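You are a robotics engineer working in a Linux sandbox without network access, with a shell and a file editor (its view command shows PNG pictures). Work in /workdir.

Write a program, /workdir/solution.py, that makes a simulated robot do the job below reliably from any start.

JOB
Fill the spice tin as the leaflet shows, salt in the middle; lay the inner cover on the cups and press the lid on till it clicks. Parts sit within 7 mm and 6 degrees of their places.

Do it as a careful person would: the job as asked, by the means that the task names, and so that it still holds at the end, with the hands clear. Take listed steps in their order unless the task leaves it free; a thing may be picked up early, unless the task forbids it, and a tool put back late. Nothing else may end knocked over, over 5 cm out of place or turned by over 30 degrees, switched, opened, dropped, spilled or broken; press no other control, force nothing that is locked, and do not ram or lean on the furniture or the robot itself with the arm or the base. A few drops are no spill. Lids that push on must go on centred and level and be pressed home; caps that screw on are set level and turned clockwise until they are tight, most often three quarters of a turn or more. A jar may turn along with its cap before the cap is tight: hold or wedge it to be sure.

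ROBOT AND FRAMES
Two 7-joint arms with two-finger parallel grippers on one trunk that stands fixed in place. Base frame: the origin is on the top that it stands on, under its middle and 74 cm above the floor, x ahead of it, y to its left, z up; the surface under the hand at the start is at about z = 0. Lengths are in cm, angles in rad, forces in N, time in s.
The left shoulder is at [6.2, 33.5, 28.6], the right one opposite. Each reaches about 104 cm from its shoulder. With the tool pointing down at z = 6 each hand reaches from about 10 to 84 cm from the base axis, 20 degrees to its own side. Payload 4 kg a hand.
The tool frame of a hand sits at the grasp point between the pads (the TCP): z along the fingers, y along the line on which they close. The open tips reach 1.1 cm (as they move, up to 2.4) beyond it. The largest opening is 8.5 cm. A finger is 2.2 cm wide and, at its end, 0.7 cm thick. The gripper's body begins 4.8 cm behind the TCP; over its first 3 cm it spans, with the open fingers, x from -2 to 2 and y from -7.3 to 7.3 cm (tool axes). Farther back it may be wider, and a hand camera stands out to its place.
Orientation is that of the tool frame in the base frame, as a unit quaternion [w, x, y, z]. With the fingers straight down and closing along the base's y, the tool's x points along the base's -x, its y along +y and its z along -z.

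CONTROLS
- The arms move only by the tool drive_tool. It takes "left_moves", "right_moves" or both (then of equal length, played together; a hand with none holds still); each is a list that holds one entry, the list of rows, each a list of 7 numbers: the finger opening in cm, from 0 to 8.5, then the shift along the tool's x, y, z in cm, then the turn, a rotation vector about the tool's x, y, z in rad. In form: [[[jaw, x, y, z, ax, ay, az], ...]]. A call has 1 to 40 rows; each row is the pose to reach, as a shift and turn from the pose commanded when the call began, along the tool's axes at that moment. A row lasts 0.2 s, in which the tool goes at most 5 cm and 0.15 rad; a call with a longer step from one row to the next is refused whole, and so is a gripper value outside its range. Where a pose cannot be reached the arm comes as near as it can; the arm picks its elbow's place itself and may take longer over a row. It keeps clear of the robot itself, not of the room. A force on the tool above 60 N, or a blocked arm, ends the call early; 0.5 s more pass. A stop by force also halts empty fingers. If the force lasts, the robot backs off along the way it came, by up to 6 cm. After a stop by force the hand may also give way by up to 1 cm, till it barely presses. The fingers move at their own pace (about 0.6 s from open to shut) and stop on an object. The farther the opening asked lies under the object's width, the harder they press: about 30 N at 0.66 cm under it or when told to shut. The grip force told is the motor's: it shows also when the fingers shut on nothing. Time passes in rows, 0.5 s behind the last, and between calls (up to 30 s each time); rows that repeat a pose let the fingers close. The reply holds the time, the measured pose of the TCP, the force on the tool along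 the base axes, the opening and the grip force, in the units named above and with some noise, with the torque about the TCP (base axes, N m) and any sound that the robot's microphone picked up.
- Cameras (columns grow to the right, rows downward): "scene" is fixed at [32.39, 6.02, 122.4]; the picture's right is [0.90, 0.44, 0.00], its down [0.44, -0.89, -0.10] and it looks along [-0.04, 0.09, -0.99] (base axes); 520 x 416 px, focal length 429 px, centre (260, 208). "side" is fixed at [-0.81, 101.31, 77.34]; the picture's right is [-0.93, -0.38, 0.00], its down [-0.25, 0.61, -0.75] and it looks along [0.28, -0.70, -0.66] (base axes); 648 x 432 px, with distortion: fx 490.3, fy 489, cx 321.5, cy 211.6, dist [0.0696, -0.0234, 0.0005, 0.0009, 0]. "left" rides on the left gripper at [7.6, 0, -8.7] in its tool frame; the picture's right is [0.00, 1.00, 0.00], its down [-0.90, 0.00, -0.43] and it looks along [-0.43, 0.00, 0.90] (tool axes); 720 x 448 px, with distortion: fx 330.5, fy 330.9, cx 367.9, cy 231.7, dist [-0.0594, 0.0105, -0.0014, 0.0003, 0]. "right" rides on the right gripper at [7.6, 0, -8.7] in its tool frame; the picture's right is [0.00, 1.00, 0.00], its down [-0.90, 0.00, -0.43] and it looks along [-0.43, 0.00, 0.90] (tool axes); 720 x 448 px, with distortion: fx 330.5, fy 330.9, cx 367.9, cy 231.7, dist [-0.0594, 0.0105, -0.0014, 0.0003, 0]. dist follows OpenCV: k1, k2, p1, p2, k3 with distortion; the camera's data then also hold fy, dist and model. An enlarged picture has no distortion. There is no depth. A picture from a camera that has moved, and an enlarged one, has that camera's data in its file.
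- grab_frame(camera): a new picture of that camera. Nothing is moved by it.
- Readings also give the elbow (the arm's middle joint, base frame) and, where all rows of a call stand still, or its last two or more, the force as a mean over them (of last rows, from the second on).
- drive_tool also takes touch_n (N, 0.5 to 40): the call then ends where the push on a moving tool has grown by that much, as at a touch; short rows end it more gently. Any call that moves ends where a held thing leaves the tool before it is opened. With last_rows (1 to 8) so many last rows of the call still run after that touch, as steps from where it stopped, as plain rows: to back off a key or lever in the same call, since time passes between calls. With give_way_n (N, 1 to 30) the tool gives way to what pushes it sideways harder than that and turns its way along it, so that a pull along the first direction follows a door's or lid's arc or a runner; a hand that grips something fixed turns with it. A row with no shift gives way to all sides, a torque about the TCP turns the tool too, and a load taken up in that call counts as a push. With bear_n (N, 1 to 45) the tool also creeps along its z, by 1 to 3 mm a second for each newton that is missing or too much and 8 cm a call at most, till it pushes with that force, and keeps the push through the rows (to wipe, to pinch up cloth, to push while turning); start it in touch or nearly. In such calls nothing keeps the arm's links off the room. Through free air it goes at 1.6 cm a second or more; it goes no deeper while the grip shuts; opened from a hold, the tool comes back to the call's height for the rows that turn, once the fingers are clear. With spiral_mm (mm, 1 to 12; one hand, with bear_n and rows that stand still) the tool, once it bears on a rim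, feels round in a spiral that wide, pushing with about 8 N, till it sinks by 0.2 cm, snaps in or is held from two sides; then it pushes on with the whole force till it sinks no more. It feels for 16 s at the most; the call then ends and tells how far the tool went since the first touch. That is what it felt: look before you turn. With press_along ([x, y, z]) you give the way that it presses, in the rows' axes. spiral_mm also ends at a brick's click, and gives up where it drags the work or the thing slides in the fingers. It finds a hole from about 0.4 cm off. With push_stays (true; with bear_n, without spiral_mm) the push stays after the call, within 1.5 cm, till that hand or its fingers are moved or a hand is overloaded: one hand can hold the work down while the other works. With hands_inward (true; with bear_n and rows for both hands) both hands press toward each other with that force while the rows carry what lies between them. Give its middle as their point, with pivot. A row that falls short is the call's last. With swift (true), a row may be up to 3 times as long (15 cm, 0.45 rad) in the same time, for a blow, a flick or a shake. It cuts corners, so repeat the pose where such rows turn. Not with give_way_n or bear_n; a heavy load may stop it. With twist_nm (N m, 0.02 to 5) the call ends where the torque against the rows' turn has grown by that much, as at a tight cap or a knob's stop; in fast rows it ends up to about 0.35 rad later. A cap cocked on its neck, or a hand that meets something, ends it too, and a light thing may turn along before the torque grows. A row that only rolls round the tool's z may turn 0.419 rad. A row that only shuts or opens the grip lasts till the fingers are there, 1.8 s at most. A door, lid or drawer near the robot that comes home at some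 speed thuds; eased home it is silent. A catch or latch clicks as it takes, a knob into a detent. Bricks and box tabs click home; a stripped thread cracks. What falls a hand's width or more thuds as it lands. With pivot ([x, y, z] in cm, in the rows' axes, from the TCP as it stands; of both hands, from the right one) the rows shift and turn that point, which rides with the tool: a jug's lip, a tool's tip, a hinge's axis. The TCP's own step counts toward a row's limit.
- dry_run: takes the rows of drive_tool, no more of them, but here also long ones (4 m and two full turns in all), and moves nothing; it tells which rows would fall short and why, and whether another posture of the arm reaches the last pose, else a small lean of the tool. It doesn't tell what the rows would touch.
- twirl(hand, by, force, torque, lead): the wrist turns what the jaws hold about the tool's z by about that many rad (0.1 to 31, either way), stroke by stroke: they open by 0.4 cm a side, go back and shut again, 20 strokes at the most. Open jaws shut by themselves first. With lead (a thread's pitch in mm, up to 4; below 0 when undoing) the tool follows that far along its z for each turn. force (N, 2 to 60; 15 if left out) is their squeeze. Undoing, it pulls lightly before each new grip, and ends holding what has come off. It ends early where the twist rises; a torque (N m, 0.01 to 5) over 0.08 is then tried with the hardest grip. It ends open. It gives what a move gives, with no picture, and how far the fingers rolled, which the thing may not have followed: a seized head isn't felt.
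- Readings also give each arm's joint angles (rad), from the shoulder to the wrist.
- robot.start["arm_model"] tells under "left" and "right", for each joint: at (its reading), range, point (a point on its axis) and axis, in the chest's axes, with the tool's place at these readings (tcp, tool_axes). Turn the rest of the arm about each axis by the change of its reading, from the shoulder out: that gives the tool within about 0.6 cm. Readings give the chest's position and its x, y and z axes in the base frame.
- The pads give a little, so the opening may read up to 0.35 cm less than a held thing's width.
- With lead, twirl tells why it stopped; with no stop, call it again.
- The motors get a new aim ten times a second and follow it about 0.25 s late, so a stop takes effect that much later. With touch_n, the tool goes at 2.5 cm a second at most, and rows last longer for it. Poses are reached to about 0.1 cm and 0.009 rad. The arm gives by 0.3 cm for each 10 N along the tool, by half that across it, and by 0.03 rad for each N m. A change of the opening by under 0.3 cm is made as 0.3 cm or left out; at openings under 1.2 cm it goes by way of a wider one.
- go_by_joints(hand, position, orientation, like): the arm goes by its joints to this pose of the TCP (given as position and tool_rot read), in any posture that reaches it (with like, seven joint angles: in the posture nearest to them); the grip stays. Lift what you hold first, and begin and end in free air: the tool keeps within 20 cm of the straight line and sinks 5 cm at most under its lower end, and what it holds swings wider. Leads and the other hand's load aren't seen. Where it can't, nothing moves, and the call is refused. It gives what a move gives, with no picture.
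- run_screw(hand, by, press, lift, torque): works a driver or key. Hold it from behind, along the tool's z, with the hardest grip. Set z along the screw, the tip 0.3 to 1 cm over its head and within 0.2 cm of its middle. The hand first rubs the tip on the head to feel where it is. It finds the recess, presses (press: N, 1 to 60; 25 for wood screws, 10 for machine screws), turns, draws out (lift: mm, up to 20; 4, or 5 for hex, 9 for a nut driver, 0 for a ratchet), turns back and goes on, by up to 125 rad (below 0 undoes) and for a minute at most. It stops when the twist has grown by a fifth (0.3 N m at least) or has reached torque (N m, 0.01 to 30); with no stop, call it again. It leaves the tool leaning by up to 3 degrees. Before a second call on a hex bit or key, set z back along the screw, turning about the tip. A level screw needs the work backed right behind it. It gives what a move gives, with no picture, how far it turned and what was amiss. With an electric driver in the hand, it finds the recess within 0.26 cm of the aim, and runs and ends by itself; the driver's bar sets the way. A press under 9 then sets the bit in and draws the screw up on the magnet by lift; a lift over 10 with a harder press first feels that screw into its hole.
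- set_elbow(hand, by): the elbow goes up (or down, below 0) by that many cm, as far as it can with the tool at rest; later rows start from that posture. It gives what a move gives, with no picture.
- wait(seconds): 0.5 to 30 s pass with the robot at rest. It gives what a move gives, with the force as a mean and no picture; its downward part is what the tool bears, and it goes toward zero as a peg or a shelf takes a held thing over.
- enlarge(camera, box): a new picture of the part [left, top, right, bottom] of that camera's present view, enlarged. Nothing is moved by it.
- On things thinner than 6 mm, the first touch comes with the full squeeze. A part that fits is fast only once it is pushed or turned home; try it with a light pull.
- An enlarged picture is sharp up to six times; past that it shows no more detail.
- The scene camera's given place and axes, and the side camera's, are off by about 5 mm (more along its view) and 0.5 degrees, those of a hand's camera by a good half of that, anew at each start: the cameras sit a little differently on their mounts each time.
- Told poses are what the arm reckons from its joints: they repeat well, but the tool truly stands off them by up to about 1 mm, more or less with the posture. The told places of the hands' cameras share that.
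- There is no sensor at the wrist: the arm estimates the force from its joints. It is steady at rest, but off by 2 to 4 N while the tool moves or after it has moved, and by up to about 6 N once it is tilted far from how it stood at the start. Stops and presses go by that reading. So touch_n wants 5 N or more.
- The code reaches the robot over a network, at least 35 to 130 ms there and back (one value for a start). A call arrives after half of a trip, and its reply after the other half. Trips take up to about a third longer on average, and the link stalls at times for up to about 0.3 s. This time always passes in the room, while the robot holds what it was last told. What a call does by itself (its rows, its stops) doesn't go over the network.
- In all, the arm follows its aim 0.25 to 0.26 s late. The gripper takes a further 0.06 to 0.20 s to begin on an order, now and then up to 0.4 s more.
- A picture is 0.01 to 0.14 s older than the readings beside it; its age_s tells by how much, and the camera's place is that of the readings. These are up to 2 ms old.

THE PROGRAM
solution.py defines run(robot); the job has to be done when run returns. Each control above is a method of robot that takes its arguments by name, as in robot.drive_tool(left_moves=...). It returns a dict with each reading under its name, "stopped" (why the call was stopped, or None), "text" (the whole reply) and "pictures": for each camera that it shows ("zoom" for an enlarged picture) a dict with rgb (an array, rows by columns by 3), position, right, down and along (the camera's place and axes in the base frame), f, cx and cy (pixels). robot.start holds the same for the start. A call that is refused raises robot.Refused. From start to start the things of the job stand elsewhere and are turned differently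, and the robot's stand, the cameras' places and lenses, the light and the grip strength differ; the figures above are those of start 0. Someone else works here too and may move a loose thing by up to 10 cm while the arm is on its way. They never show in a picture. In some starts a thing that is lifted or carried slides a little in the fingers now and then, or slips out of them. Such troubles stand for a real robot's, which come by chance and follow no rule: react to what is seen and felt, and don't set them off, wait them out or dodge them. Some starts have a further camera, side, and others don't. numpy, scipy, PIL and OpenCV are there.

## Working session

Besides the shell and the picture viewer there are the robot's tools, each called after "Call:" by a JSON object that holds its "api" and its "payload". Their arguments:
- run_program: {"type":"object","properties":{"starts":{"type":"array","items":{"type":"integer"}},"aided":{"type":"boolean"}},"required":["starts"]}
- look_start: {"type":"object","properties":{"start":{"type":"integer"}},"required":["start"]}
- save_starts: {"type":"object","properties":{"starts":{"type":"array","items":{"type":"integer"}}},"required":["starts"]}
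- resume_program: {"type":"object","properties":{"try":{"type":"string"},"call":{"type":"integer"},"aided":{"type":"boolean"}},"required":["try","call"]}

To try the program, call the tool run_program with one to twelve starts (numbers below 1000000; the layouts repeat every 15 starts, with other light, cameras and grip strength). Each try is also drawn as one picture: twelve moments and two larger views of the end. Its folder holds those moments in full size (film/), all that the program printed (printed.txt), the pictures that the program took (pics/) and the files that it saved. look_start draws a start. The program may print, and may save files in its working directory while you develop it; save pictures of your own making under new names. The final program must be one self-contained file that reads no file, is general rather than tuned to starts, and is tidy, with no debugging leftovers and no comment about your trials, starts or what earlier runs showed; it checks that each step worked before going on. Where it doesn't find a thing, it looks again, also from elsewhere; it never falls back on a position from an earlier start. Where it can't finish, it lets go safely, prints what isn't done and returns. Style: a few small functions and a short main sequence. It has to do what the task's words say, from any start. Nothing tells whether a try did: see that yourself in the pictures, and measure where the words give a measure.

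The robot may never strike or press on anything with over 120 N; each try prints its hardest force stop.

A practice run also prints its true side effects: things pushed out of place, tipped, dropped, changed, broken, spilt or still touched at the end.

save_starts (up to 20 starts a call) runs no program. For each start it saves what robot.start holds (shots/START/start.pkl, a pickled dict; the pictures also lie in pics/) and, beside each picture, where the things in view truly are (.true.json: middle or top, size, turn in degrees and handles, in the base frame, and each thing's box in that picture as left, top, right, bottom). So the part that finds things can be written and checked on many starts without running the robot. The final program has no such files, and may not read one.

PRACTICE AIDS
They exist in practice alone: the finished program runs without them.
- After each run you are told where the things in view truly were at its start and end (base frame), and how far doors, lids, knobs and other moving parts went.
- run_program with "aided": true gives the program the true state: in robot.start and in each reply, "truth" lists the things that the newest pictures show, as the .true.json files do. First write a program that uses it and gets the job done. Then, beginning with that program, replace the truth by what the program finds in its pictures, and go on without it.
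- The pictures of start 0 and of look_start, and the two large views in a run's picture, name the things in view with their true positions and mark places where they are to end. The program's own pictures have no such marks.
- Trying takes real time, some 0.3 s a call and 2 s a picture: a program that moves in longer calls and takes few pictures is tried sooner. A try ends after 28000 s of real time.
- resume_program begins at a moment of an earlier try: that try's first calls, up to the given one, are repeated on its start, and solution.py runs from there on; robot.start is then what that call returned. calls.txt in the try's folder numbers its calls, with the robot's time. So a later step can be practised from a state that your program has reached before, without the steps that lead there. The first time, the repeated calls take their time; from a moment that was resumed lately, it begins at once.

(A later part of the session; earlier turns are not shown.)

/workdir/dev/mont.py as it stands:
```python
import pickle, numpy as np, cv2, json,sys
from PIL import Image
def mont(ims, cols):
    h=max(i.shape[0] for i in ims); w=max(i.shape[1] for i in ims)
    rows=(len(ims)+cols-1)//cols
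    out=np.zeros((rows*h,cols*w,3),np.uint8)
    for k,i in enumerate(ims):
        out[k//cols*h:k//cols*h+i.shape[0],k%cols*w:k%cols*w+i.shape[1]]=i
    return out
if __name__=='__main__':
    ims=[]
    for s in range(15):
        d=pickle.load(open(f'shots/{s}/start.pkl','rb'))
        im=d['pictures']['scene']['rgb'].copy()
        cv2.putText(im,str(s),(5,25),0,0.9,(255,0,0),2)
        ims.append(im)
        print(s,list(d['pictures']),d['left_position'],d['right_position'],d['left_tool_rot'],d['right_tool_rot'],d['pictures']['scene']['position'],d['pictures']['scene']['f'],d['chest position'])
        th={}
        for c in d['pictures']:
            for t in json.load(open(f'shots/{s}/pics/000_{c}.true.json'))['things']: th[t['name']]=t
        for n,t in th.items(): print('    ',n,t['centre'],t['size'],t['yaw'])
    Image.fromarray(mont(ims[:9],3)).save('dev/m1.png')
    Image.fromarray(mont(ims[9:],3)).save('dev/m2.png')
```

```bash
cd /workdir; ls; ls runs | tail -30; wc -l dev/main.py; sed -n 1,420p dev/main.py
```

```text
dev
pics
runs
shots
solution.py
start0
008_start2
008_start3
008_start4
008_start5
009_start11
009_start2
009_start3
009_start7
009_start8
009_start9
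010_start0
012_start0
012_start5
013_start0
014_start0
015_start0
016_start0
016_start1
016_start2
016_start3
016_start4
016_start5
017_start2
017_start3
017_start4
017_start7
017_start8
017_start9
018_start1
019_start3
790 dev/main.py
"""Fill the spice tin as the leaflet shows, lay the inner cover on the cups and press the lid home.

Lengths are in cm and angles in rad. A pose is [x, y, z, heading, lean]: the place of the TCP, the
way that the camera side of the hand faces, and how far the wrist leans toward that side.
"""
import itertools
from collections import namedtuple
from contextlib import suppress

import cv2
import numpy as np
from scipy.ndimage import gaussian_filter1d
from scipy.optimize import least_squares
from scipy.spatial.transform import Rotation

RING = ["coriander", "chilli", "turmeric", "cumin", "fennel", "mustard"]  # clockwise, chilli at the back
CUPS = RING + ["salt"]
COLOURS = {"coriander": (153, 131, 90), "chilli": (117, 49, 43), "turmeric": (178, 126, 52),
           "cumin": (107, 71, 50), "fennel": (91, 112, 55), "mustard": (42, 39, 37), "salt": (183, 180, 170)}

# Outer size, the round edge that the cameras measure, where the pads hold it, its height in the tin.
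Shape = namedtuple("Shape", "radius height edge_radius edge_z hold_z hold_width seat_z")
CUP = Shape(2.85, 4.5, 2.71, 4.5, 3.9, 5.7, 0.4)
TIN = Shape(9.15, 7.4, 8.99, 7.4, None, None, None)
COVER = Shape(8.7, 1.9, 8.65, 0.35, 1.4, 1.85, 4.9)
LID = Shape(9.6, 3.8, 9.25, 1.6, 3.0, 2.75, 6.35)
SHAPES = {**dict.fromkeys(CUPS, CUP), "tin": TIN, "cover": COVER, "lid": LID}
LEAFLET_HALF_WIDTH, LEAFLET_DEPTH, LEAFLET_HEIGHT = 21.0, 19.3, 26.5

RING_RADIUS = 6.0
CRUISE, INSPECT, PARK = 14.5, 17.0, 20.0  # heights of the TCP; at CRUISE a load clears the tin's rim
CUP_RELEASE = 7.1  # height of the TCP at which the finger tips are just above the other cups' rims
PAD, TIPS, WRIST = 1.4, 2.35, 31.0  # from the TCP on to the pads' hold and the shut tips, and back to the wrist
UPPER_ARM, FOREARM = 42.0, 31.4
LEANS = np.array([0, 0.2, 0.35, 0.5, 0.6, -0.2, -0.35])
ATTEMPTS = 8


class Trouble(Exception):
    """A step did not work out."""


# ---------------------------------------------------------------- geometry

def unit(a):
    return np.stack([np.cos(a), np.sin(a)], -1)


def angle(v):
    return np.arctan2(v[..., 1], v[..., 0])


def norm(v):
    return np.linalg.norm(v, axis=-1)


def wrap(a):
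    return (a + np.pi) % (2 * np.pi) - np.pi


def turns(count):
    return np.arange(count) * 2 * np.pi / count


def lattice(*ticks):
    return np.stack(np.meshgrid(*ticks, indexing="ij"), -1)


def join(xy, *rest):
    """Append coordinates to points, broadcasting them."""
    return np.stack(np.broadcast_arrays(xy[..., 0], xy[..., 1], *rest), -1).astype(float)


def shortfall(value, wanted):
    return np.maximum(wanted - value, 0)


def axes(poses):
    """The tool's axes, as the columns of a matrix for each pose."""
    angles = join(poses[..., 3:], np.pi).reshape(-1, 3)
    return Rotation.from_euler("ZYX", angles).as_matrix().reshape(poses.shape[:-1] + (3, 3))


def at_height(poses, z):
    return join(poses, z, poses[..., 3], poses[..., 4])


def above(poses):
    return at_height(poses, np.maximum(poses[..., 2], CRUISE))


def holding(shape, xy, foot, heading, lean):
    """Poses that hold a thing which stands at xy with its foot at that height."""
    tcp = xy + PAD * np.sin(lean)[..., None] * unit(heading)
    return join(tcp, foot + shape.hold_z + PAD * np.cos(lean), heading, lean)


def gap_to_cylinder(points, xy, radius, top):
    return np.hypot(np.maximum(norm(points[..., :2] - xy) - radius, 0), np.maximum(points[..., 2] - top, 0))


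# ---------------------------------------------------------------- vision

def sample(pic, xy, z):
    """Log colours that a picture shows at a 2-D array of points; NaN outside the picture."""
    ray = join(xy, z) - pic["position"]
    depth = np.maximum(ray @ pic["along"], 1e-3)
    x, y = ray @ pic["right"] / depth, ray @ pic["down"] / depth
    k1, k2, p1, p2, k3 = pic.get("dist", np.zeros(5))
    r2 = np.minimum(x * x + y * y, 4)
    gain = 1 + r2 * (k1 + r2 * (k2 + r2 * k3))
    u = pic["f"] * (x * gain + 2 * p1 * x * y + p2 * (r2 + 2 * x * x)) + pic["cx"]
    v = pic.get("fy", pic["f"]) * (y * gain + 2 * p2 * x * y + p1 * (r2 + 2 * y * y)) + pic["cy"]
    return cv2.remap(np.log(pic["rgb"] + np.float32(20)), u.astype(np.float32), v.astype(np.float32),
                     cv2.INTER_LINEAR, borderValue=(np.nan,) * 3)


def view_grid(pic, cell):
    """Points that cover the part of the table that a picture shows."""
    height = pic["position"][2]
    ticks = np.arange(-min(1.3 * height, 75), min(1.3 * height, 75), cell)
    return (pic["position"] - height / pic["along"][2] * pic["along"])[:2] + lattice(ticks, ticks)


def slopes(pic, grid, z):
    """Gradients, as complex numbers, of blueness, greenness and brightness in a level plane."""
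    red, green, blue = cv2.split(cv2.GaussianBlur(sample(pic, grid, z), (0, 0), 0.8))
    along_x, along_y = np.gradient([blue - red, green - red, 0.2 * (red + green + blue)], axis=(1, 2))
    return np.nan_to_num(along_x + 1j * along_y)


def ring_scores(pic, grid, shape):
    """How far round each grid point an edge of this shape runs, and how far it is bluer outside."""
    def correlate(field, kernel):
        return sum(cv2.filter2D(np.float32(part(field)), -1, np.float32(part(kernel))) for part in (np.real, np.imag))
    cell = grid[1, 0, 0] - grid[0, 0, 0]
    reach = int(shape.edge_radius / cell) + 2
    offsets = lattice(*[np.arange(-reach, reach + 1) * cell] * 2)
    ring = np.maximum(1.2 * cell - np.abs(norm(offsets) - shape.edge_radius), 0)
    ring, outward = ring / ring.sum(), np.exp(1j * angle(offsets))
    slope = slopes(pic, grid, shape.edge_z)
    roundness = correlate((slope ** 2).sum(0) / ((np.abs(slope) ** 2).sum(0) + 0.04 ** 2), ring * outward ** 2)
    return roundness, correlate(slope[0] / np.hypot(np.abs(slope[0]), 0.06), ring * outward)


def spice_at(pic, xy, z):
    """The spice whose colour fills the cup at a place, or None."""
    def tone(colour):
        return np.r_[np.diff(colour), 0.25 * np.mean(colour)]
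    colours = sample(pic, xy + np.linspace(0.5, 2.1, 5)[:, None, None] * unit(turns(24)), z).reshape(-1, 3)
    seen = tone(colours[np.argsort(colours.sum(1))][40:108].mean(0))
    misfit = {name: norm(seen - tone(np.log(np.add(colour, 20)))) for name, colour in COLOURS.items()}
    name = min(misfit, key=misfit.get)
    return name if misfit[name] < 0.25 else None


def identify(pic, shape, xy):
    """Name the round thing at a place. Only the lid has a black middle."""
    if shape is CUP:
        return spice_at(pic, xy, CUP.edge_z)
    middle, around = np.median(sample(pic, xy + [[[0.6]], [[4.5]]] * unit(turns(24)), shape.edge_z)[..., 1], axis=1)
    names = {LID: "lid"} if middle < min(around - 0.4, np.log(110)) else {TIN: "tin", COVER: "cover"}
    return names.get(shape)


def detect(pic, tin=None):
    """Names and rough places of the things on the blue table and of cups in the tin, clearest last."""
    grid, found = view_grid(pic, 0.25), []
    for shape, needed in ((CUP, 0.68), (TIN, 0.55), (COVER, 0.55), (LID, 0.55)):
        roundness, bluer = ring_scores(pic, grid, shape)
        if shape is CUP and tin is not None:
            bluer[norm(grid - tin) < TIN.radius - CUP.radius + 0.5] = 1
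        score = np.minimum(roundness, bluer)
        peaks = (score > needed) & (score == cv2.dilate(score, np.ones((25, 25))))
        found += [(s, identify(pic, shape, xy), xy) for s, xy in zip(score[peaks], grid[peaks])]
    return [(name, xy) for _, name, xy in sorted(found, key=lambda f: f[0]) if name]


def edge_strength(pic, shape, xy, z, spokes, radii):
    """Along spokes round a place: the bright line of a thin rim, or the step at a disc's edge."""
    colours = sample(pic, xy + spokes[:, None] * radii[:, None], z)
    blur = max(0.05, norm(np.r_[xy, z] - pic["position"]) / pic["f"]) / (radii[1] - radii[0])
    if shape in (CUP, TIN):
        strength = -blur ** 2 * gaussian_filter1d(colours.min(-1), blur, order=2, mode="nearest")
    else:
        strength = 0.4 * blur * norm(gaussian_filter1d(colours, blur, axis=1, order=1, mode="nearest"))
    return np.nan_to_num(strength)


def fit_circle(pic, shape, xy, z):
    """Centre and radius of the shape's edge near a place, at height z, and the share of it that shows."""
    spokes, step, radius = unit(turns(120)), 0.025, shape.edge_radius
    each = np.arange(len(spokes))
    for reach in (0.9, 0.15):
        radii = radius + np.arange(-2 * reach - 0.4, 2 * reach + 0.4, step)
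        strength = edge_strength(pic, shape, xy, z, spokes, radii)
        votes = np.tanh(strength / 0.06)
        shifts = reach * lattice(*[np.linspace(-1, 1, 21)] * 2, np.linspace(-0.4, 0.4, 9)).reshape(-1, 3)
        ahead = shifts[:, :2] @ spokes.T
        meets = ahead + np.sqrt((radius + shifts[:, 2:]) ** 2 - norm(shifts[:, :2])[:, None] ** 2 + ahead ** 2)
        best = votes[each, np.rint((meets - radii[0]) / step).astype(int)].sum(1).argmax()
        peak = np.where(np.abs(radii - meets[best, :, None]) < 0.1, strength, -np.inf).argmax(1)
        points, weights = xy + spokes * radii[peak, None], votes[each, peak].clip(0)
        xy, radius = xy + shifts[best, :2], radius + shifts[best, 2]
    fit = least_squares(lambda c: weights * (norm(points - c[:2]) - c[2]), np.r_[xy, radius], loss="cauchy", f_scale=0.03).x
    return fit[:2], fit[2], np.mean(weights * (np.abs(norm(points - fit[:2]) - fit[2]) < 0.05))


def measure(pic, shape, xy, foot=0.0, needed=0.35):
    """The exact place of a level thing near xy with its foot at that height, or None if it is not there."""
    centre, radius, share = fit_circle(pic, shape, xy, foot + shape.edge_z)
    return centre if share > needed and abs(radius - shape.edge_radius) < 0.2 else None


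def find_leaflet(pics):
    """The middle of the leaflet's lower edge and the way from there to its back, as [x, y, angle]."""
    across, up = np.linspace(-0.9, 0.9, 12), np.linspace(0.05, 0.7, 6)
    outline = np.array([(u, 0, 0, -1) for u in across] + [(side, v, side, 0) for side in (-1, 1) for v in up])
    slant = np.hypot(LEAFLET_DEPTH, LEAFLET_HEIGHT)

    def whiteness(pic, poses, margin):
        u = outline[:, :1] * LEAFLET_HALF_WIDTH + margin * outline[:, 2:3]
        v = outline[:, 1:2] + margin * outline[:, 3:] / slant
        xy = poses[:, None, :2] + u * unit(poses[:, 2:] + np.pi / 2) + v * LEAFLET_DEPTH * unit(poses[:, 2:])
        return sample(pic, xy, np.maximum(v[:, 0], 0) * LEAFLET_HEIGHT).min(-1)

    polar = lattice(np.arange(-2, 2, 0.05), np.arange(21, 85, 3), np.arange(-1, 1.1, 0.17)).reshape(-1, 3)
    poses = join(polar[:, 1:2] * unit(polar[:, 0]), polar[:, 0] + polar[:, 2])
    for margin in (3, 1.6, 0.9, 0.6):
        score = sum(np.nansum(np.tanh(3 * (whiteness(pic, poses, -margin) - whiteness(pic, poses, margin))), 1) for pic in pics)
        poses = poses[np.argsort(-score)[:100]]
        best = poses[0]
        poses = (poses[:, None] + margin * lattice(*[np.linspace(-1, 1, 5)] * 3).reshape(-1, 3) * [0.8, 0.8, 0.04]).reshape(-1, 3)
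    return best


def square_to_table(pic, way):
    """The direction along the table's edges that is nearest to a given one."""
    slope = slopes(pic, view_grid(pic, 0.5), 0)[0]
    offsets = wrap(4 * (np.angle(slope) - way)) / 4
    votes, bounds = np.histogram(offsets, 180, (-np.pi / 4, np.pi / 4), weights=np.abs(slope) ** 2)
    votes = gaussian_filter1d(votes, 2, mode="wrap") * (np.abs(bounds[1:]) < 0.3)
    return way + bounds[votes.argmax():][:2].mean()


# ---------------------------------------------------------------- the room and the hands

class Room:
    """The robot's last readings, and where the things were last seen."""

    def __init__(self, robot):
        self.robot, self.readings, self.clicked = robot, dict(robot.start), False
        self.hands = [Hand(self, "right"), Hand(self, "left")]
        pics = [robot.start["pictures"][camera] for camera in ("scene", "right", "left")]
        self.leaflet = find_leaflet(pics)
        self.back = square_to_table(pics[0], self.leaflet[2])
        self.at, self.lost, self.free_spots = {}, set(SHAPES), None
        for pic in pics:
            self.note(pic)

    def call(self, control, **arguments):
        try:
            reply = getattr(self.robot, control)(**arguments)
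        except self.robot.Refused as refusal:
            raise Trouble(f"{control} was refused: {refusal}") from refusal
        self.readings.update(reply)
        self.clicked |= any(line.startswith("heard") and ("snap" in line or "click" in line) for line in reply["text"].splitlines())
        return reply

    def note(self, pic):
        """Keep track of what a picture shows, leaving out the leaflet's drawings and what is held."""
        seen = {}
        for name, xy in detect(pic, self.at.get("tin")):
            sight = np.linspace(pic["position"], np.r_[xy, SHAPES[name].edge_z], 60)
            if self.gap_to_leaflet(sight).min() > 0 and all(hand.load != name for hand in self.hands):
                seen[name] = xy
        for name in sorted(seen, key="tin".__ne__):
            if name in self.lost or norm(seen[name] - self.at[name]) > 2:
                self.put(name, seen[name])
        return seen

    def put(self, name, xy):
        if name == "tin":
            for inside in filter(self.in_tin, self.at):
                self.at[inside] = self.at[inside] + xy - self.at["tin"]
        self.at[name] = xy
        self.lost.discard(name)

    def in_tin(self, name):
        return name != "tin" and "tin" in self.at and norm(self.at[name] - self.at["tin"]) < TIN.radius - 1

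    def slot(self, name):
        """The way from the tin's middle to a thing's place in the leaflet."""
        return RING_RADIUS * unit(self.back + (1 - RING.index(name)) * np.pi / 3) if name in RING else np.zeros(2)

    def seat(self, name):
        """A thing's place in the tin; that of a cup gives way a little to the other cups."""
        spots = self.slot(name) + lattice(*[np.linspace(-0.4, 0.4, 33)] * 2).reshape(-1, 2)
        cost = norm(spots - self.slot(name)) ** 2 + 50 * shortfall(RING_RADIUS, norm(spots)) ** 2
        for other in filter(self.in_tin, CUPS if name in CUPS else []):
            if other != name:
                cost += 10 * shortfall(norm(self.at["tin"] + spots - self.at[other]), RING_RADIUS) ** 2
        return self.at["tin"] + spots[cost.argmin()]

    def gap_to_leaflet(self, points):
        offset, z = points[..., :2] - self.leaflet[:2], points[..., 2]
        behind, aside = offset @ unit(self.leaflet[2]), offset @ unit(self.leaflet[2] + np.pi / 2)
        over_face = (z * LEAFLET_DEPTH - behind * LEAFLET_HEIGHT) / np.hypot(LEAFLET_DEPTH, LEAFLET_HEIGHT)
        return np.max([over_face, np.abs(aside) - LEAFLET_HALF_WIDTH, z - LEAFLET_HEIGHT], 0)

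    def gap_to_fixtures(self, points):
        """Distance to the leaflet, the wall behind it, the robot's mast and its arms' pedestals."""
        wall = LEAFLET_DEPTH + 3 - (points[..., :2] - self.leaflet[:2]) @ unit(self.leaflet[2])
        posts = [((0, 0), 5, 10), ((-5, 0), 4, 11), ((0, 0), 3, 200)] + [(h.shoulder[:2], 5, 34) for h in self.hands]
        return np.min([wall, self.gap_to_leaflet(points)] + [gap_to_cylinder(points, *post) for post in posts], 0)

    def gap_to_things(self, points, but):
        return np.min([gap_to_cylinder(points, xy, *SHAPES[name][:2]) for name, xy in self.at.items() if name not in but], 0)


class Hand:
    """One arm with its gripper and camera."""

    def __init__(self, room, side):
        self.room, self.side = room, side
        self.shoulder = np.add(room.robot.start["arm_model"][side]["point"][0][:2] + [0], room.readings["chest position"])
        self.jaw, self.camera_shift, self.parked, self.setbacks = 8.5, np.zeros(3), False, 0
        self.load = self.load_offset = None

    def read(self, key):
        return np.array(self.room.readings[f"{self.side}_{key}"])

    def rotation(self):
        return Rotation.from_quat(np.roll(self.read("tool_rot"), -1))

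    def pose(self):
        return np.r_[self.read("position"), self.rotation().as_euler("ZYX")[:2]]

    def lean(self):
        return LEANS[np.abs(LEANS - self.pose()[4]).argmin()]

    def other(self):
        return next(hand for hand in self.room.hands if hand is not self)

    def picture(self):
        pic = self.room.call("grab_frame", camera=self.side)["pictures"][self.side]
        return {**pic, "position": pic["position"] + self.rotation().apply(self.camera_shift)}

    def wrist(self, poses):
        return poses[..., :3] - WRIST * axes(poses)[..., 2] - self.shoulder

    def twist(self, poses):
        return wrap(poses[..., 3] - angle(self.wrist(poses)))

    def slack(self, poses):
        """About how many cm the arm is from its limits, from turning over its elbow, and from the mast."""
        wrist = self.wrist(poses)
        span, out = norm(wrist), norm(wrist[..., :2])
        spread = np.arccos(np.clip((UPPER_ARM ** 2 + span ** 2 - FOREARM ** 2) / (2 * UPPER_ARM * span), -1, 1))
        nearest = np.clip(-wrist[..., :2] @ self.shoulder[:2] / out ** 2, 0, 1)[..., None] * wrist[..., :2]
        return np.min([span - 25.3, 72 - span, 10 * (2.75 - np.abs(self.twist(poses))), 10 * (2.7 - np.abs(angle(wrist))),
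                       40 * (np.arctan2(out, wrist[..., 2]) - spread), norm(self.shoulder[:2] + nearest) - 8.5], 0)

    def clearance(self, poses, jaw, but=None):
        """Room round the hand and its load, taken as balls; the loose things count if `but` is given."""
        half = [(0.7, jaw / 2 + 0.35, 1.4, 0.6), (-0.7, jaw / 2 + 0.35, 1.4, 0.6), (0, jaw / 2 + 1, -1.5, 1.3),
                (0, 5.3, -5.5, 2.2), (5, 2.5, -17, 3)]
        balls = np.array(half + [(x, -y, z, r) for x, y, z, r in half] +
                         [(0, 0, -8, 4), (8.3, 0, -10, 2.5), (0, 0, -16, 4.7), (0, 0, -23, 4.7), (0, 0, -WRIST, 4.7)])
        points = poses[..., None, :3] + np.einsum("...ij,bj->...bi", axes(poses), balls[:, :3])
        gap = self.room.gap_to_fixtures(points)
        if but is not None:
            gap = np.minimum(gap, self.room.gap_to_things(points, but))
        gap = (gap - balls[:, 3]).min(-1)
        if self.load:
            shape = SHAPES[self.load]
            edge = join(poses[..., None, :2] + shape.radius * unit(turns(12)), poses[..., 2:3] - shape.hold_z - PAD)
            gap = np.minimum(gap, self.room.gap_to_fixtures(edge).min(-1) - 0.5)
        return gap

    def strain(self, poses, jaw, but=None):
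        """A cost for working at each pose; infinite where the hand can't be there or above it."""
        slack = np.minimum(self.slack(poses), self.slack(above(poses)))
        gap = np.minimum(self.clearance(poses, jaw, but), self.clearance(above(poses), jaw))
        cost = 2 * shortfall(gap, 3) + shortfall(slack, 3) + 0.5 * np.abs(self.twist(poses)) + 12 * np.abs(poses[..., 4])
        return np.where((slack > 0) & (gap > 0.2), cost + 0.03 * norm(self.wrist(poses)), np.inf)

    def route(self, goal):
        """A path to above the goal: an arc round the shoulder, bent to keep clear of everything."""
        ends = above(np.array([self.pose(), goal]))
        wrists = self.wrist(ends)
        t = np.linspace(0, 1, 25)[:, None]
        arc = np.c_[1 - t, t] @ np.c_[angle(wrists), norm(wrists[:, :2]), ends[:, 2], self.twist(ends), ends[:, 4]]
        bends, best, random = np.c_[3 * t * (1 - t) ** 2, 3 * t ** 2 * (1 - t)], np.zeros((2, 5)), np.random.default_rng()
        for spread in (1, 0.6, 0.3, 0.15):
            tries = best + np.linspace(0, spread, 150)[:, None, None] * random.normal(size=(150, 2, 5)) * [0, 25, 12, 2, 0]
            azimuth, out, z, twist, lean = np.moveaxis(arc + bends @ tries, -1, 0)
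            tcp = self.shoulder[:2] + out[..., None] * unit(azimuth) - WRIST * np.sin(lean)[..., None] * unit(azimuth + twist)
            paths = above(join(tcp, z, azimuth + twist, lean))
            gap = np.minimum(self.clearance(paths, self.jaw), norm(tcp - self.other().pose()[:2]) - 16)
            cost = norm(np.diff(paths, axis=1) * [1, 1, 2, 5, 0]).sum(1)
            cost += (shortfall(gap, 5) ** 2 + 30 * shortfall(gap, 1) + 10 * shortfall(self.slack(paths), 1) ** 2).sum(1)
            choice = cost.argmin()
            best = tries[choice]
        return paths[choice] if gap[choice].min() > min(0.2, gap[choice, 0] - 0.1) else None

    def rows(self, path):
        back = self.rotation().inv()
        turn = (back * Rotation.from_matrix(axes(path))).as_rotvec()
        for previous, this in zip(turn, turn[1:]):
            if norm(this - previous) > np.pi:  # past half a circle, keep turning the same way round
                this *= 1 - 2 * np.pi / norm(this)
        return np.c_[np.full(len(path), self.jaw), back.apply(path[:, :3] - self.read("position")), turn].tolist()

    def drive(self, rows, **options):
        """Play rows and tell whether they were stopped; a load that has left the fingers is Trouble."""
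        stopped = self.room.call("drive_tool", **{f"{self.side}_moves": [rows]}, **options)["stopped"]
        if self.load and (self.read("grip_width") < SHAPES[self.load].hold_width - 0.5 or "left the tool" in (stopped or "")):
            name, self.load = self.load, None
            self.room.at[name] = self.pose()[:2]
```

```bash
cd /workdir; sed -n 420,900p dev/main.py; echo ------; cat dev/wrap.py; echo -----; cat dev/pv.py
```

```text
            self.room.at[name] = self.pose()[:2]
            self.room.lost.add(name)
            raise Trouble(f"the {name} is not in the fingers")
        return bool(stopped)

    def set_jaw(self, jaw):
        self.jaw = jaw
        self.drive([[jaw, 0, 0, 0, 0, 0, 0]] * 3)

    def follow(self, path, pace, **options):
        """Go through poses at so many cm a row, easing in and out; tell whether the last was reached."""
        path = np.vstack([self.pose(), path])
        path[:, 3] = np.unwrap(path[:, 3])
        steps = np.diff(path, axis=0)
        rows_to = np.r_[0, np.cumsum(np.maximum(norm(steps[:, :3]) / pace, norm(steps[:, 3:]) / 0.12) + 1e-6)]
        calls = int(np.ceil(max(rows_to[-1] / 36, norm(steps[:, 3:]).sum() / 2.6)))
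        speed = np.r_[0.3, 0.7, np.ones(int(rows_to[-1] / calls)), 0.7, 0.3]
        self.parked = False
        for call in range(calls):
            marks = (call + np.cumsum(speed) / speed.sum()) * rows_to[-1] / calls
            if self.drive(self.rows(np.stack([np.interp(marks, rows_to, part) for part in path.T], 1)), **options):
                return False
        return norm(self.pose()[:3] - path[-1, :3]) < 1.2

    def move(self, path, pace, **options):
        if not self.follow(path, pace, **options):
            self.setbacks += 1
            raise Trouble(f"the {self.side} hand did not get where it was sent")

    def feel_down(self, pose, pace, enough):
        """Sink toward a pose until a touch; tell whether that was low enough. An early touch is tried again."""
        for _ in range(2):
            self.follow(pose, pace, touch_n=6)
            if self.pose()[2] < enough:
                return True
        return False

    def rise(self):
        if self.pose()[2] < CRUISE - 0.5:
            self.move(above(self.pose()), 2)

    def travel(self, poses, costs):
        """Go above the cheapest pose that the arm can get to, and return that pose."""
        self.rise()
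        poses, costs = poses.reshape(-1, 5), costs.ravel()
        for goal in poses[np.argsort(costs)[:min(12, np.isfinite(costs).sum())]]:
            path = self.route(goal)
            rows = path is not None and self.rows(np.vstack([path, goal]))
            if rows and "every row is in reach" in self.room.call("dry_run", **{f"{self.side}_moves": [rows]})["text"]:
                self.move(path, 3.5)
                return goal
        self.setbacks += 1
        raise Trouble(f"the {self.side} hand finds no way")

    def go_above(self, poses, costs):
        self.other().park()
        return self.travel(poses, costs)

    def park(self):
        """Stand off to the side, away from the tin and the other arm."""
        if not self.parked:
            azimuth, out = lattice(np.arange(-2.6, 2.6, 0.1), [28, 36]).reshape(-1, 2).T
            poses = join(self.shoulder[:2] + out[:, None] * unit(azimuth), PARK, azimuth, 0)
            away = np.minimum(norm(poses[:, :2] - self.room.at.get("tin", self.room.leaflet[:2])), 50)
            away += np.minimum(norm(poses[:, :2] - self.other().shoulder[:2]), 70)
            cramped = shortfall(self.clearance(poses, self.jaw), 6)
            self.travel(poses, self.strain(poses, self.jaw) + 3 * np.abs(azimuth) + 3 * cramped - 0.5 * away)
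            self.parked = True


def cheapest(options):
    """The best of several (hand, poses, costs); a hand that has been held up counts for less."""
    return min(options, key=lambda option: option[2].min() + 10 * option[0].setbacks)


def hand_at_work(room):
    return min(room.hands, key=lambda hand: hand.parked + 2 * hand.setbacks)


# ---------------------------------------------------------------- looking

def find(room, name):
    """Make sure that a thing's place is known, looking for it from ever farther off where it was."""
    azimuth, out = lattice(np.arange(-2.6, 2.6, 0.15), np.arange(30, 66, 7)).reshape(-1, 2).T
    last, visited = room.at.get(name, room.at.get("tin", np.array([30, 0]))), []
    while name in room.lost:
        options = []
        for hand in room.hands:
            poses = join(hand.shoulder[:2] + out[:, None] * unit(azimuth), PARK, azimuth, 0)
            costs = hand.strain(poses, 8.5) + norm(poses[:, :2] - last)
            costs[np.any([norm(poses[:, :2] - xy) < 15 for xy in visited] + [norm(poses[:, :2] - last) > 55], 0)] = np.inf
            options.append((hand, poses, costs))
        hand, poses, costs = cheapest(options)
        if np.isinf(costs.min()):
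            raise Trouble(f"the {name} is nowhere to be seen")
        visited.append(poses[costs.argmin(), :2])
        hand.jaw = 8.5
        with suppress(Trouble):
            hand.go_above(poses, costs)
        room.note(room.call("grab_frame", camera="scene")["pictures"]["scene"])
        room.note(hand.picture())


def locate(room, pic, name):
    """Measure a thing on the table exactly; it is Trouble if it is no longer where it was."""
    was = room.at[name]
    guess = room.note(pic).get(name)
    xy = measure(pic, SHAPES[name], was if guess is None else guess)
    if xy is None or (name in CUPS and spice_at(pic, xy, CUP.edge_z) != name):
        room.lost.add(name)
        raise Trouble(f"the {name} is not where it was")
    room.put(name, xy)
    if norm(xy - was) > 2.2:
        raise Trouble(f"the {name} has moved")
    return xy


def look_into_tin(hand, twist=0.0):
    """A picture of the whole tin from above its middle."""
    find(hand.room, "tin")
    poses = join(hand.room.at["tin"], INSPECT, turns(24), 0)
    hand.jaw = 8.5
    hand.go_above(poses, hand.strain(poses, 8.5) + 5 * np.abs(hand.twist(poses) - twist))
    return hand.picture()


def calibrate(hand):
    """Work out how the camera sits on the hand, from two looks at the tin from opposite sides."""
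    rims, frames = [], []
    for twist in (np.pi / 2, -np.pi / 2):
        pic = look_into_tin(hand, twist)
        centre, radius, _ = fit_circle(pic, TIN, locate(hand.room, pic, "tin"), TIN.edge_z)
        rims.append(pic["position"] + (np.r_[centre, TIN.edge_z] - pic["position"]) * TIN.edge_radius / radius)
        frames.append(hand.rotation().as_matrix())
    system = np.vstack([(frames[0] - frames[1])[:2], (frames[0] + frames[1])[2] / 2])
    shift = np.linalg.solve(system, np.r_[(rims[1] - rims[0])[:2], TIN.edge_z - np.mean(rims, 0)[2]])
    if norm(shift) > 1.2:
        raise Trouble("the two looks at the tin disagree")
    hand.camera_shift += shift


def inspect(hand, name):
    """Measure the tin and what lies in it, and tell whether the named thing does."""
    room, pic = hand.room, look_into_tin(hand)
    if name != "lid" or measure(pic, LID, room.at["tin"], LID.seat_z) is None:
        locate(room, pic, "tin")
    for other in filter(room.in_tin, CUPS) if name in CUPS else [name]:
        shape = SHAPES[other]
        xy = measure(pic, shape, room.at[other if shape is CUP else "tin"], shape.seat_z, 0.5)
        if xy is not None and (shape is not CUP or spice_at(pic, xy, CUP.seat_z + CUP.edge_z) == other):
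            room.put(other, xy)
        elif other == name and room.in_tin(name):
            room.lost.add(name)
    return room.in_tin(name) and name not in room.lost


def check_load(hand, pic):
    """The way from the TCP to the held thing's foot; it is Trouble if that has slid in the fingers."""
    offset = hand.rotation().apply(hand.load_offset)
    expected = hand.pose()[:3] + offset
    xy = measure(pic, SHAPES[hand.load], expected[:2], expected[2])
    if xy is None or norm(xy - expected[:2]) > 0.25:
        raise Trouble(f"the {hand.load} has slid in the fingers")
    return offset


# ---------------------------------------------------------------- handling

def seat_poses(room, name, lean):
    """Poses that set a thing into the tin; beside a ring cup the fingers fit only along the wall."""
    headings = angle(room.slot(name)) + turns(2) if name in RING else turns(24)
    poses = holding(SHAPES[name], room.at["tin"] + room.slot(name), SHAPES[name].seat_z, headings, lean)
    return at_height(poses, CUP_RELEASE) if name in CUPS else poses


def delivers(hand, name, lean):
    """Whether the hand can set the thing into the tin when it holds it with that lean."""
    poses = seat_poses(hand.room, name, lean)
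    return (lean == 0 or name not in CUPS) and np.isfinite(hand.strain(poses, SHAPES[name].hold_width)).any()


def choose_grip(room, name):
    """The better hand for a thing, with its grip poses and their costs."""
    shape, options = SHAPES[name], []
    poses = holding(shape, room.at[name], 0, turns(24), LEANS[:, None])
    for hand in room.hands:
        detour = np.array([0 if delivers(hand, name, lean) else 15 for lean in LEANS])
        options.append((hand, poses, hand.strain(poses, shape.hold_width + 1.8, [name]) + detour[:, None]))
    return cheapest(options)


def pick_up(hand, name, poses, costs):
    room, shape = hand.room, SHAPES[name]
    hand.jaw = shape.hold_width + 1.8
    heading, lean = hand.go_above(poses, costs)[3:]
    for height in (3.5, 0):
        pose = holding(shape, locate(room, hand.picture(), name), height, heading, lean)
        if not hand.follow(np.array([at_height(pose, pose[2] + 1.5), pose]), 1.5, touch_n=8) and hand.pose()[2] > pose[2] + 0.3:
            raise Trouble(f"something is in the way of the grip on the {name}")
    hand.load = name
    hand.set_jaw(shape.hold_width - 1)
    xy = measure(hand.picture(), shape, room.at[name])
    if xy is None or norm(xy - room.at[name]) > 0.5 or hand.read("grip_width") > shape.hold_width + 0.4:
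        let_go(hand, room.at[name])
        raise Trouble(f"the grip on the {name} is not right")
    hand.load_offset = hand.rotation().inv().apply(np.r_[xy, 0] - hand.pose()[:3])
    hand.rise()


def let_go(hand, xy):
    name, hand.load = hand.load, None
    hand.set_jaw(SHAPES[name].hold_width + 0.55)
    hand.room.put(name, xy)
    hand.rise()


def set_down(hand):
    """Put the load on a free spot of the table from which a hand can take it into the tin."""
    room, name, shape = hand.room, hand.load, SHAPES[hand.load]
    spots = room.free_spots
    free = np.minimum(room.gap_to_things(join(spots, 0), [name]), room.gap_to_fixtures(join(spots, 0))) - shape.radius
    onward = [other.slack(holding(shape, spots, 0, angle(spots - other.shoulder[:2]), 0))
              for other in room.hands if delivers(other, name, 0)]
    costs = 0.2 * norm(spots - hand.pose()[:2]) + 2 * shortfall(free, 6) + 3 * shortfall(np.max(onward or [0], 0), 3)
    poses = holding(shape, spots[free > 1.5, None], 0, turns(12), hand.lean())
    pose = hand.go_above(poses, hand.strain(poses, shape.hold_width + 1, [name]) + costs[free > 1.5, None])
    hand.move(at_height(pose, pose[2] + 2.5), 2)
    hand.follow(at_height(pose, pose[2] - 0.5), 0.25, touch_n=6)
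    let_go(hand, pose[:2])


def set_into_tin(hand):
    """Lower the load to its seat and let go of it there."""
    room, name, shape = hand.room, hand.load, SHAPES[hand.load]
    poses = seat_poses(room, name, hand.lean())
    pose = hand.go_above(poses, hand.strain(poses, hand.jaw))
    pic = hand.picture()
    offset = check_load(hand, pic)
    if shape is CUP:
        locate(room, pic, "tin")
    elif norm(room.at["tin"] - room.note(pic).get("tin", room.at["tin"])) > 2:
        raise Trouble("the tin has moved")
    seat = room.seat(name)
    pose[:2] = seat - offset[:2]
    rim, seated = TIN.height - offset[2], shape.seat_z - offset[2]
    if shape is CUP:
        off_wall = pose - np.r_[0.05 * room.slot(name), 0, 0, 0]
        path = np.array([at_height(off_wall, rim + 0.5), at_height(off_wall, rim - 1), at_height(pose, rim - 1.5)])
        arrived = hand.feel_down(path, 0.5, rim - 1.2) and hand.feel_down(pose, 0.3, pose[2] + 0.35)
    else:
        hand.move(at_height(pose, rim + 0.8), 1)
        hand.move(at_height(pose, rim + 0.5), 0.1)
        arrived = (hand.feel_down(at_height(pose, seated + 0.4), 0.25, seated + 0.6)
                   and hand.feel_down(at_height(pose, seated - 0.5), 0.08, seated + 0.12))
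    if not arrived:
        raise Trouble(f"the {name} caught on its way in")
    let_go(hand, seat)


def slide_cup(room, name):
    """Shift a cup on the tin's floor toward its seat, with the finger tips spread just inside its rim."""
    start, goal, tin = room.at[name], room.seat(name), room.at["tin"]
    if norm(goal - start) > 3 and norm(start - tin) > 1.5:
        goal = tin
    headings = angle(max(start - tin, goal - tin, key=norm)) + turns(2)
    poses = join(start, CUP.seat_z + CUP.height - 0.6 + TIPS, headings, 0)
    hand, poses, costs = cheapest([(hand, poses, hand.strain(poses, 3.6) + 5 * hand.parked) for hand in room.hands])
    hand.jaw = 1.5
    pose = hand.go_above(poses, costs)
    hand.move(at_height(pose, pose[2] + 2), 2)
    if not hand.feel_down(pose, 0.3, pose[2] + 0.3):
        raise Trouble(f"the fingers do not get into the {name}")
    hand.set_jaw(3.5)
    hand.follow(np.r_[goal, pose[2:]], 0.2, touch_n=8)
    room.put(name, hand.pose()[:2])
    hand.set_jaw(2.0)
    hand.rise()
    return hand


def put_in(room, name):
    """Bring a thing to its place in the tin, from wherever it is, until the camera shows it there."""
    hand = hand_at_work(room)
    for _ in range(6):
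        if name not in CUPS and (name in room.lost or room.in_tin(name)) and inspect(hand, name):
            return
        find(room, name)
        if not room.in_tin(name):
            hand, poses, costs = choose_grip(room, name)
            if name not in CUPS:
                inspect(hand, name)
            pick_up(hand, name, poses, costs)
            (set_into_tin if delivers(hand, name, hand.lean()) else set_down)(hand)
        elif inspect(hand, name):
            if norm(room.at[name] - room.seat(name)) < (0.25 if name in RING else 0.5):
                return
            hand = slide_cup(room, name)
    raise Trouble(f"the {name} does not stay in its place")


def press_lid(room):
    """Push on the lid's knob with shut fingers, harder each time, until it clicks."""
    hand = hand_at_work(room)
    poses = join(room.at["lid"], LID.seat_z + LID.height + TIPS, turns(24), 0)
    hand.jaw = 0
    pose = hand.go_above(poses, hand.strain(poses, 0))
    hand.move(at_height(pose, pose[2] + 1), 0.5)
    if not hand.feel_down(at_height(pose, pose[2] - 0.5), 0.08, pose[2] + 0.3):
        raise Trouble("the lid does not sit level")
    for force in (25, 35, 45):
        hand.drive([[hand.jaw, 0, 0, 0, 0, 0, 0]] * 10, bear_n=force)
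        if room.clicked:
            break
    hand.rise()
    if not (inspect(hand, "lid") and room.clicked):
        raise Trouble("the lid has not clicked home")


# ---------------------------------------------------------------- the job

def free_hands(room):
    """Set down what is held and lift the hands clear."""
    for hand in room.hands:
        with suppress(Trouble):
            if hand.load:
                set_down(hand)
        with suppress(Trouble):
            hand.rise()


def persist(room, step, *arguments):
    """Do a step; after a mishap, get the hands free and begin it again from what is seen then."""
    for _ in range(ATTEMPTS):
        try:
            return step(*arguments)
        except Trouble as trouble:
            reason = trouble
            free_hands(room)
    raise reason


def survey(room):
    """Find every thing, and the stretch of table between them."""
    for hand in room.hands:
        hand.park()
    room.note(room.call("grab_frame", camera="scene")["pictures"]["scene"])
    for name in sorted(SHAPES, key="tin".__ne__):
        find(room, name)
    pairs = np.array(list(itertools.combinations(room.at.values(), 2)))
    room.free_spots = np.unique(np.linspace(pairs[:, 0], pairs[:, 1], 12).reshape(-1, 2).round(), axis=0)


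def run(robot):
    room = Room(robot)
    to_do = CUPS + ["cover", "lid", "pressing the lid home"]
    try:
        persist(room, survey, room)
        for hand in room.hands:
            persist(room, calibrate, hand)
        for name in CUPS + ["cover", "lid"]:
            room.clicked = False
            for hand in room.hands:
                hand.setbacks = 0
            persist(room, put_in, room, name)
            to_do.remove(name)
        persist(room, press_lid, room)
    except Trouble as trouble:
        print(f"Not done: {', '.join(to_do)} ({trouble}).")
    for hand in room.hands:
        with suppress(Trouble):
            hand.park()
------


# ---------------------------------------------------------------- development wrapper
import pickle as _pickle, traceback as _tb, sys as _sys
_TRUE = {"spice tin": "tin", "inner cover": "cover", "window lid": "lid", "mustard seed cup": "mustard", **{n + " cup": n for n in CUPS}}
_L = dict(txt=[], pics=[], truth={}, clock=0, events=[])
np.set_printoptions(suppress=True, precision=2)
def _log(*a): _L["txt"].append(f"{_L['clock']:6.1f} " + " ".join(map(str, a)))
def _where():
    f, names = _sys._getframe(), []
    while f:
        if f.f_code.co_name in ("find", "calibrate", "inspect", "pick_up", "let_go", "set_down", "set_into_tin", "slide_cup", "press_lid", "park", "survey", "free_hands"): names.append(f.f_code.co_name)
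        f = f.f_back
    return "<".join(names)
_call = Room.call
def _logged_call(self, control, **kw):
    r = _call(self, control, **kw); _L["room"] = self
    _L["clock"] = r.get("clock", _L["clock"]); _L["n"] = _L.get("n", 0) + 1
    for t in r.get("truth", []):
        if t["name"] in _TRUE: _L["truth"][_TRUE[t["name"]]] = t
    if control == "drive_tool":
        h = self.hands["left_moves" in kw]
        extra = [l[:110] for l in r["text"].split("\n") if not l.startswith(("clock", "left", "right", "chest"))]
        _log(f"#{_L['n']}", _where(), h.side, h.pose(), "w", h.read("grip_width"), "gf", h.read("finger_force"), "F", h.read("wrist_force"), "q", h.read("joint angles").round(1), extra or "")
    elif control == "dry_run":
        if "every row" not in r["text"]: _log("DRY", _where(), r["text"][:260]); _L["events"].append("dry")
    elif control == "grab_frame":
        p = dict(r["pictures"][kw["camera"]]); p["rgb"] = cv2.imencode(".jpg", p["rgb"][..., ::-1], [1, 95])[1]
        _L["pics"].append(dict(label=_where(), cam=kw["camera"], pic=p, truth=dict(_L["truth"]), clock=_L["clock"], shift={h.side: h.rotation().apply(h.camera_shift) for h in self.hands}))
        _log(f"#{_L['n']} pic", len(_L["pics"]) - 1, kw["camera"], _where())
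    return r
Room.call = _logged_call
_fit = fit_circle
def fit_circle(pic, shape, xy, z):
    c, r, q = _fit(pic, shape, xy, z)
    near = [(norm(np.array(t["centre"][:2]) - c), n) for n, t in _L["truth"].items() if SHAPES[n] is shape]
    n = min(near)[1] if near else "?"
    _log("   FIT", _where(), n, c, f"dr {r - shape.edge_radius:.2f} q {q:.2f} moved {norm(c - xy):.2f} err", c - _L["truth"][n]["centre"][:2] if near else "")
    return c, r, q
_init = Trouble.__init__
def _trouble(self, *a):
    _init(self, *a); _log("TROUBLE", _where(), *a); _L["events"].append(f"{_L['clock']:.0f}s {a[0]}")
Trouble.__init__ = _trouble
_put_in, _slide, _cal = put_in, slide_cup, calibrate
def put_in(room, name):
    _put_in(room, name); T = _L["truth"]
    _log("PLACED", name, "seen", room.at[name] - room.at["tin"] - room.slot(name), "true", np.subtract(T[name]["centre"], T["tin"]["centre"])[:2] - room.slot(name) if name in T and "tin" in T else "")
def slide_cup(room, name):
    _log("SLIDE", name, room.at[name] - room.seat(name)); _L["events"].append(f"slide {name} {norm(room.at[name] - room.seat(name)):.2f}"); return _slide(room, name)
def calibrate(hand):
    _cal(hand); _log("CAL", hand.side, hand.camera_shift)
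_run = run
def run(robot):
    try: _run(robot)
    except Exception: _log(_tb.format_exc()); print(_tb.format_exc()[-700:])
    open("log.txt", "w").write("\n".join(_L["txt"]) + "\n"); _pickle.dump(_L["pics"], open("pics.pkl", "wb"))
    print("events:", [e for e in _L["events"] if e != "dry"], "dry", _L["events"].count("dry"))
-----
import sys,pickle,cv2,numpy as np
from mont import mont
from PIL import Image
def load(run):
    P=pickle.load(open(f'/workdir/runs/{run}/pics.pkl','rb'))
    for p in P:
        p['pic']['rgb']=cv2.imdecode(p['pic']['rgb'],1)[...,::-1].copy()
        if p['cam'] in p['shift']: p['pic']['position']=np.array(p['pic']['position'])+p['shift'][p['cam']]
    return P
if __name__=='__main__':
    P=load(sys.argv[1]); sc=float(sys.argv[2]); cols=int(sys.argv[3]); ims=[]
    for k in map(int,sys.argv[4:]):
        i=cv2.resize(P[k]['pic']['rgb'],(int(720*sc),int(448*sc)),interpolation=cv2.INTER_AREA); cv2.putText(i,f"{k} {P[k]['label']}",(4,16),0,0.55,(255,0,0),2); ims.append(i)
    Image.fromarray(mont(ims,cols)).save('/workdir/dev/m1.png')
```

```bash
cd /workdir; ls runs/019_start3 runs/019_start3/pics; ls shots | head -40; cat shots/108/pics/*scene*.true.json | head -120
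```

```text
runs/019_start3:
pics

runs/019_start3/pics:
000_left.json
000_left.png
000_right.json
000_right.png
000_scene.json
000_scene.png
000_side.json
000_side.png
0
1
10
105
106
107
108
109
11
110
111
112
113
114
115
116
117
118
119
12
125
13
14
140
155
170
185
2
3
4
5
6
7
8
9
{"time_s": 0.0, "things": [{"name": "spice tin", "centre": [31.1, 20.0, 3.7], "size": [18.3, 18.3, 7.4], "yaw": -83.0, "tilt": 0, "foot_top_z": [0.0, 7.4], "box": [195, 168, 273, 248]}, {"name": "salt cup", "centre": [19.6, 42.9, 2.3], "size": [5.7, 5.7, 4.5], "yaw": -85.0, "tilt": 0, "foot_top_z": [0.0, 4.5], "box": [116, 197, 143, 224]}, {"name": "turmeric cup", "centre": [22.4, 4.2, 2.3], "size": [5.7, 5.7, 4.5], "yaw": -75.0, "tilt": 0, "foot_top_z": [0.0, 4.5], "box": [266, 255, 291, 283]}, {"name": "chilli cup", "centre": [33.6, 35.4, 2.3], "size": [5.7, 5.7, 4.5], "yaw": -87.0, "tilt": 0, "foot_top_z": [0.0, 4.5], "box": [172, 163, 197, 190]}, {"name": "coriander cup", "centre": [35.2, 4.6, 2.3], "size": [5.7, 5.7, 4.5], "yaw": -96.0, "tilt": 0, "foot_top_z": [0.0, 4.5], "box": [287, 208, 312, 236]}, {"name": "mustard seed cup", "centre": [29.0, 44.1, 2.3], "size": [5.7, 5.7, 4.5], "yaw": -106.0, "tilt": 0, "foot_top_z": [0.0, 4.5], "box": [132, 164, 158, 191]}, {"name": "fennel cup", "centre": [11.7, 23.6, 2.3], "size": [5.7, 5.7, 4.5], "yaw": -92.0, "tilt": 0, "foot_top_z": [0.0, 4.5], "box": [169, 259, 196, 287]}, {"name": "cumin cup", "centre": [13.1, 7.0, 2.3], "size": [5.7, 5.7, 4.5], "yaw": -99.0, "tilt": 0, "foot_top_z": [0.0, 4.5], "box": [237, 285, 262, 313]}, {"name": "inner cover", "centre": [28.1, 59.1, 1.0], "size": [17.3, 17.3, 1.9], "yaw": -98.0, "tilt": 0, "foot_top_z": [0.0, 1.9], "box": [88, 132, 129, 191]}, {"name": "window lid", "centre": [32.2, -19.4, 1.9], "size":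 [19.2, 19.2, 3.8], "yaw": -96.0, "tilt": 0, "foot_top_z": [0.0, 3.8], "box": [345, 239, 427, 319]}, {"name": "leaflet", "centre": [57.4, 29.5, 13.3], "size": [42.0, 19.3, 26.5], "yaw": -81.0, "tilt": 0, "foot_top_z": [0.0, 26.5], "box": [162, 12, 333, 164]}]}
```

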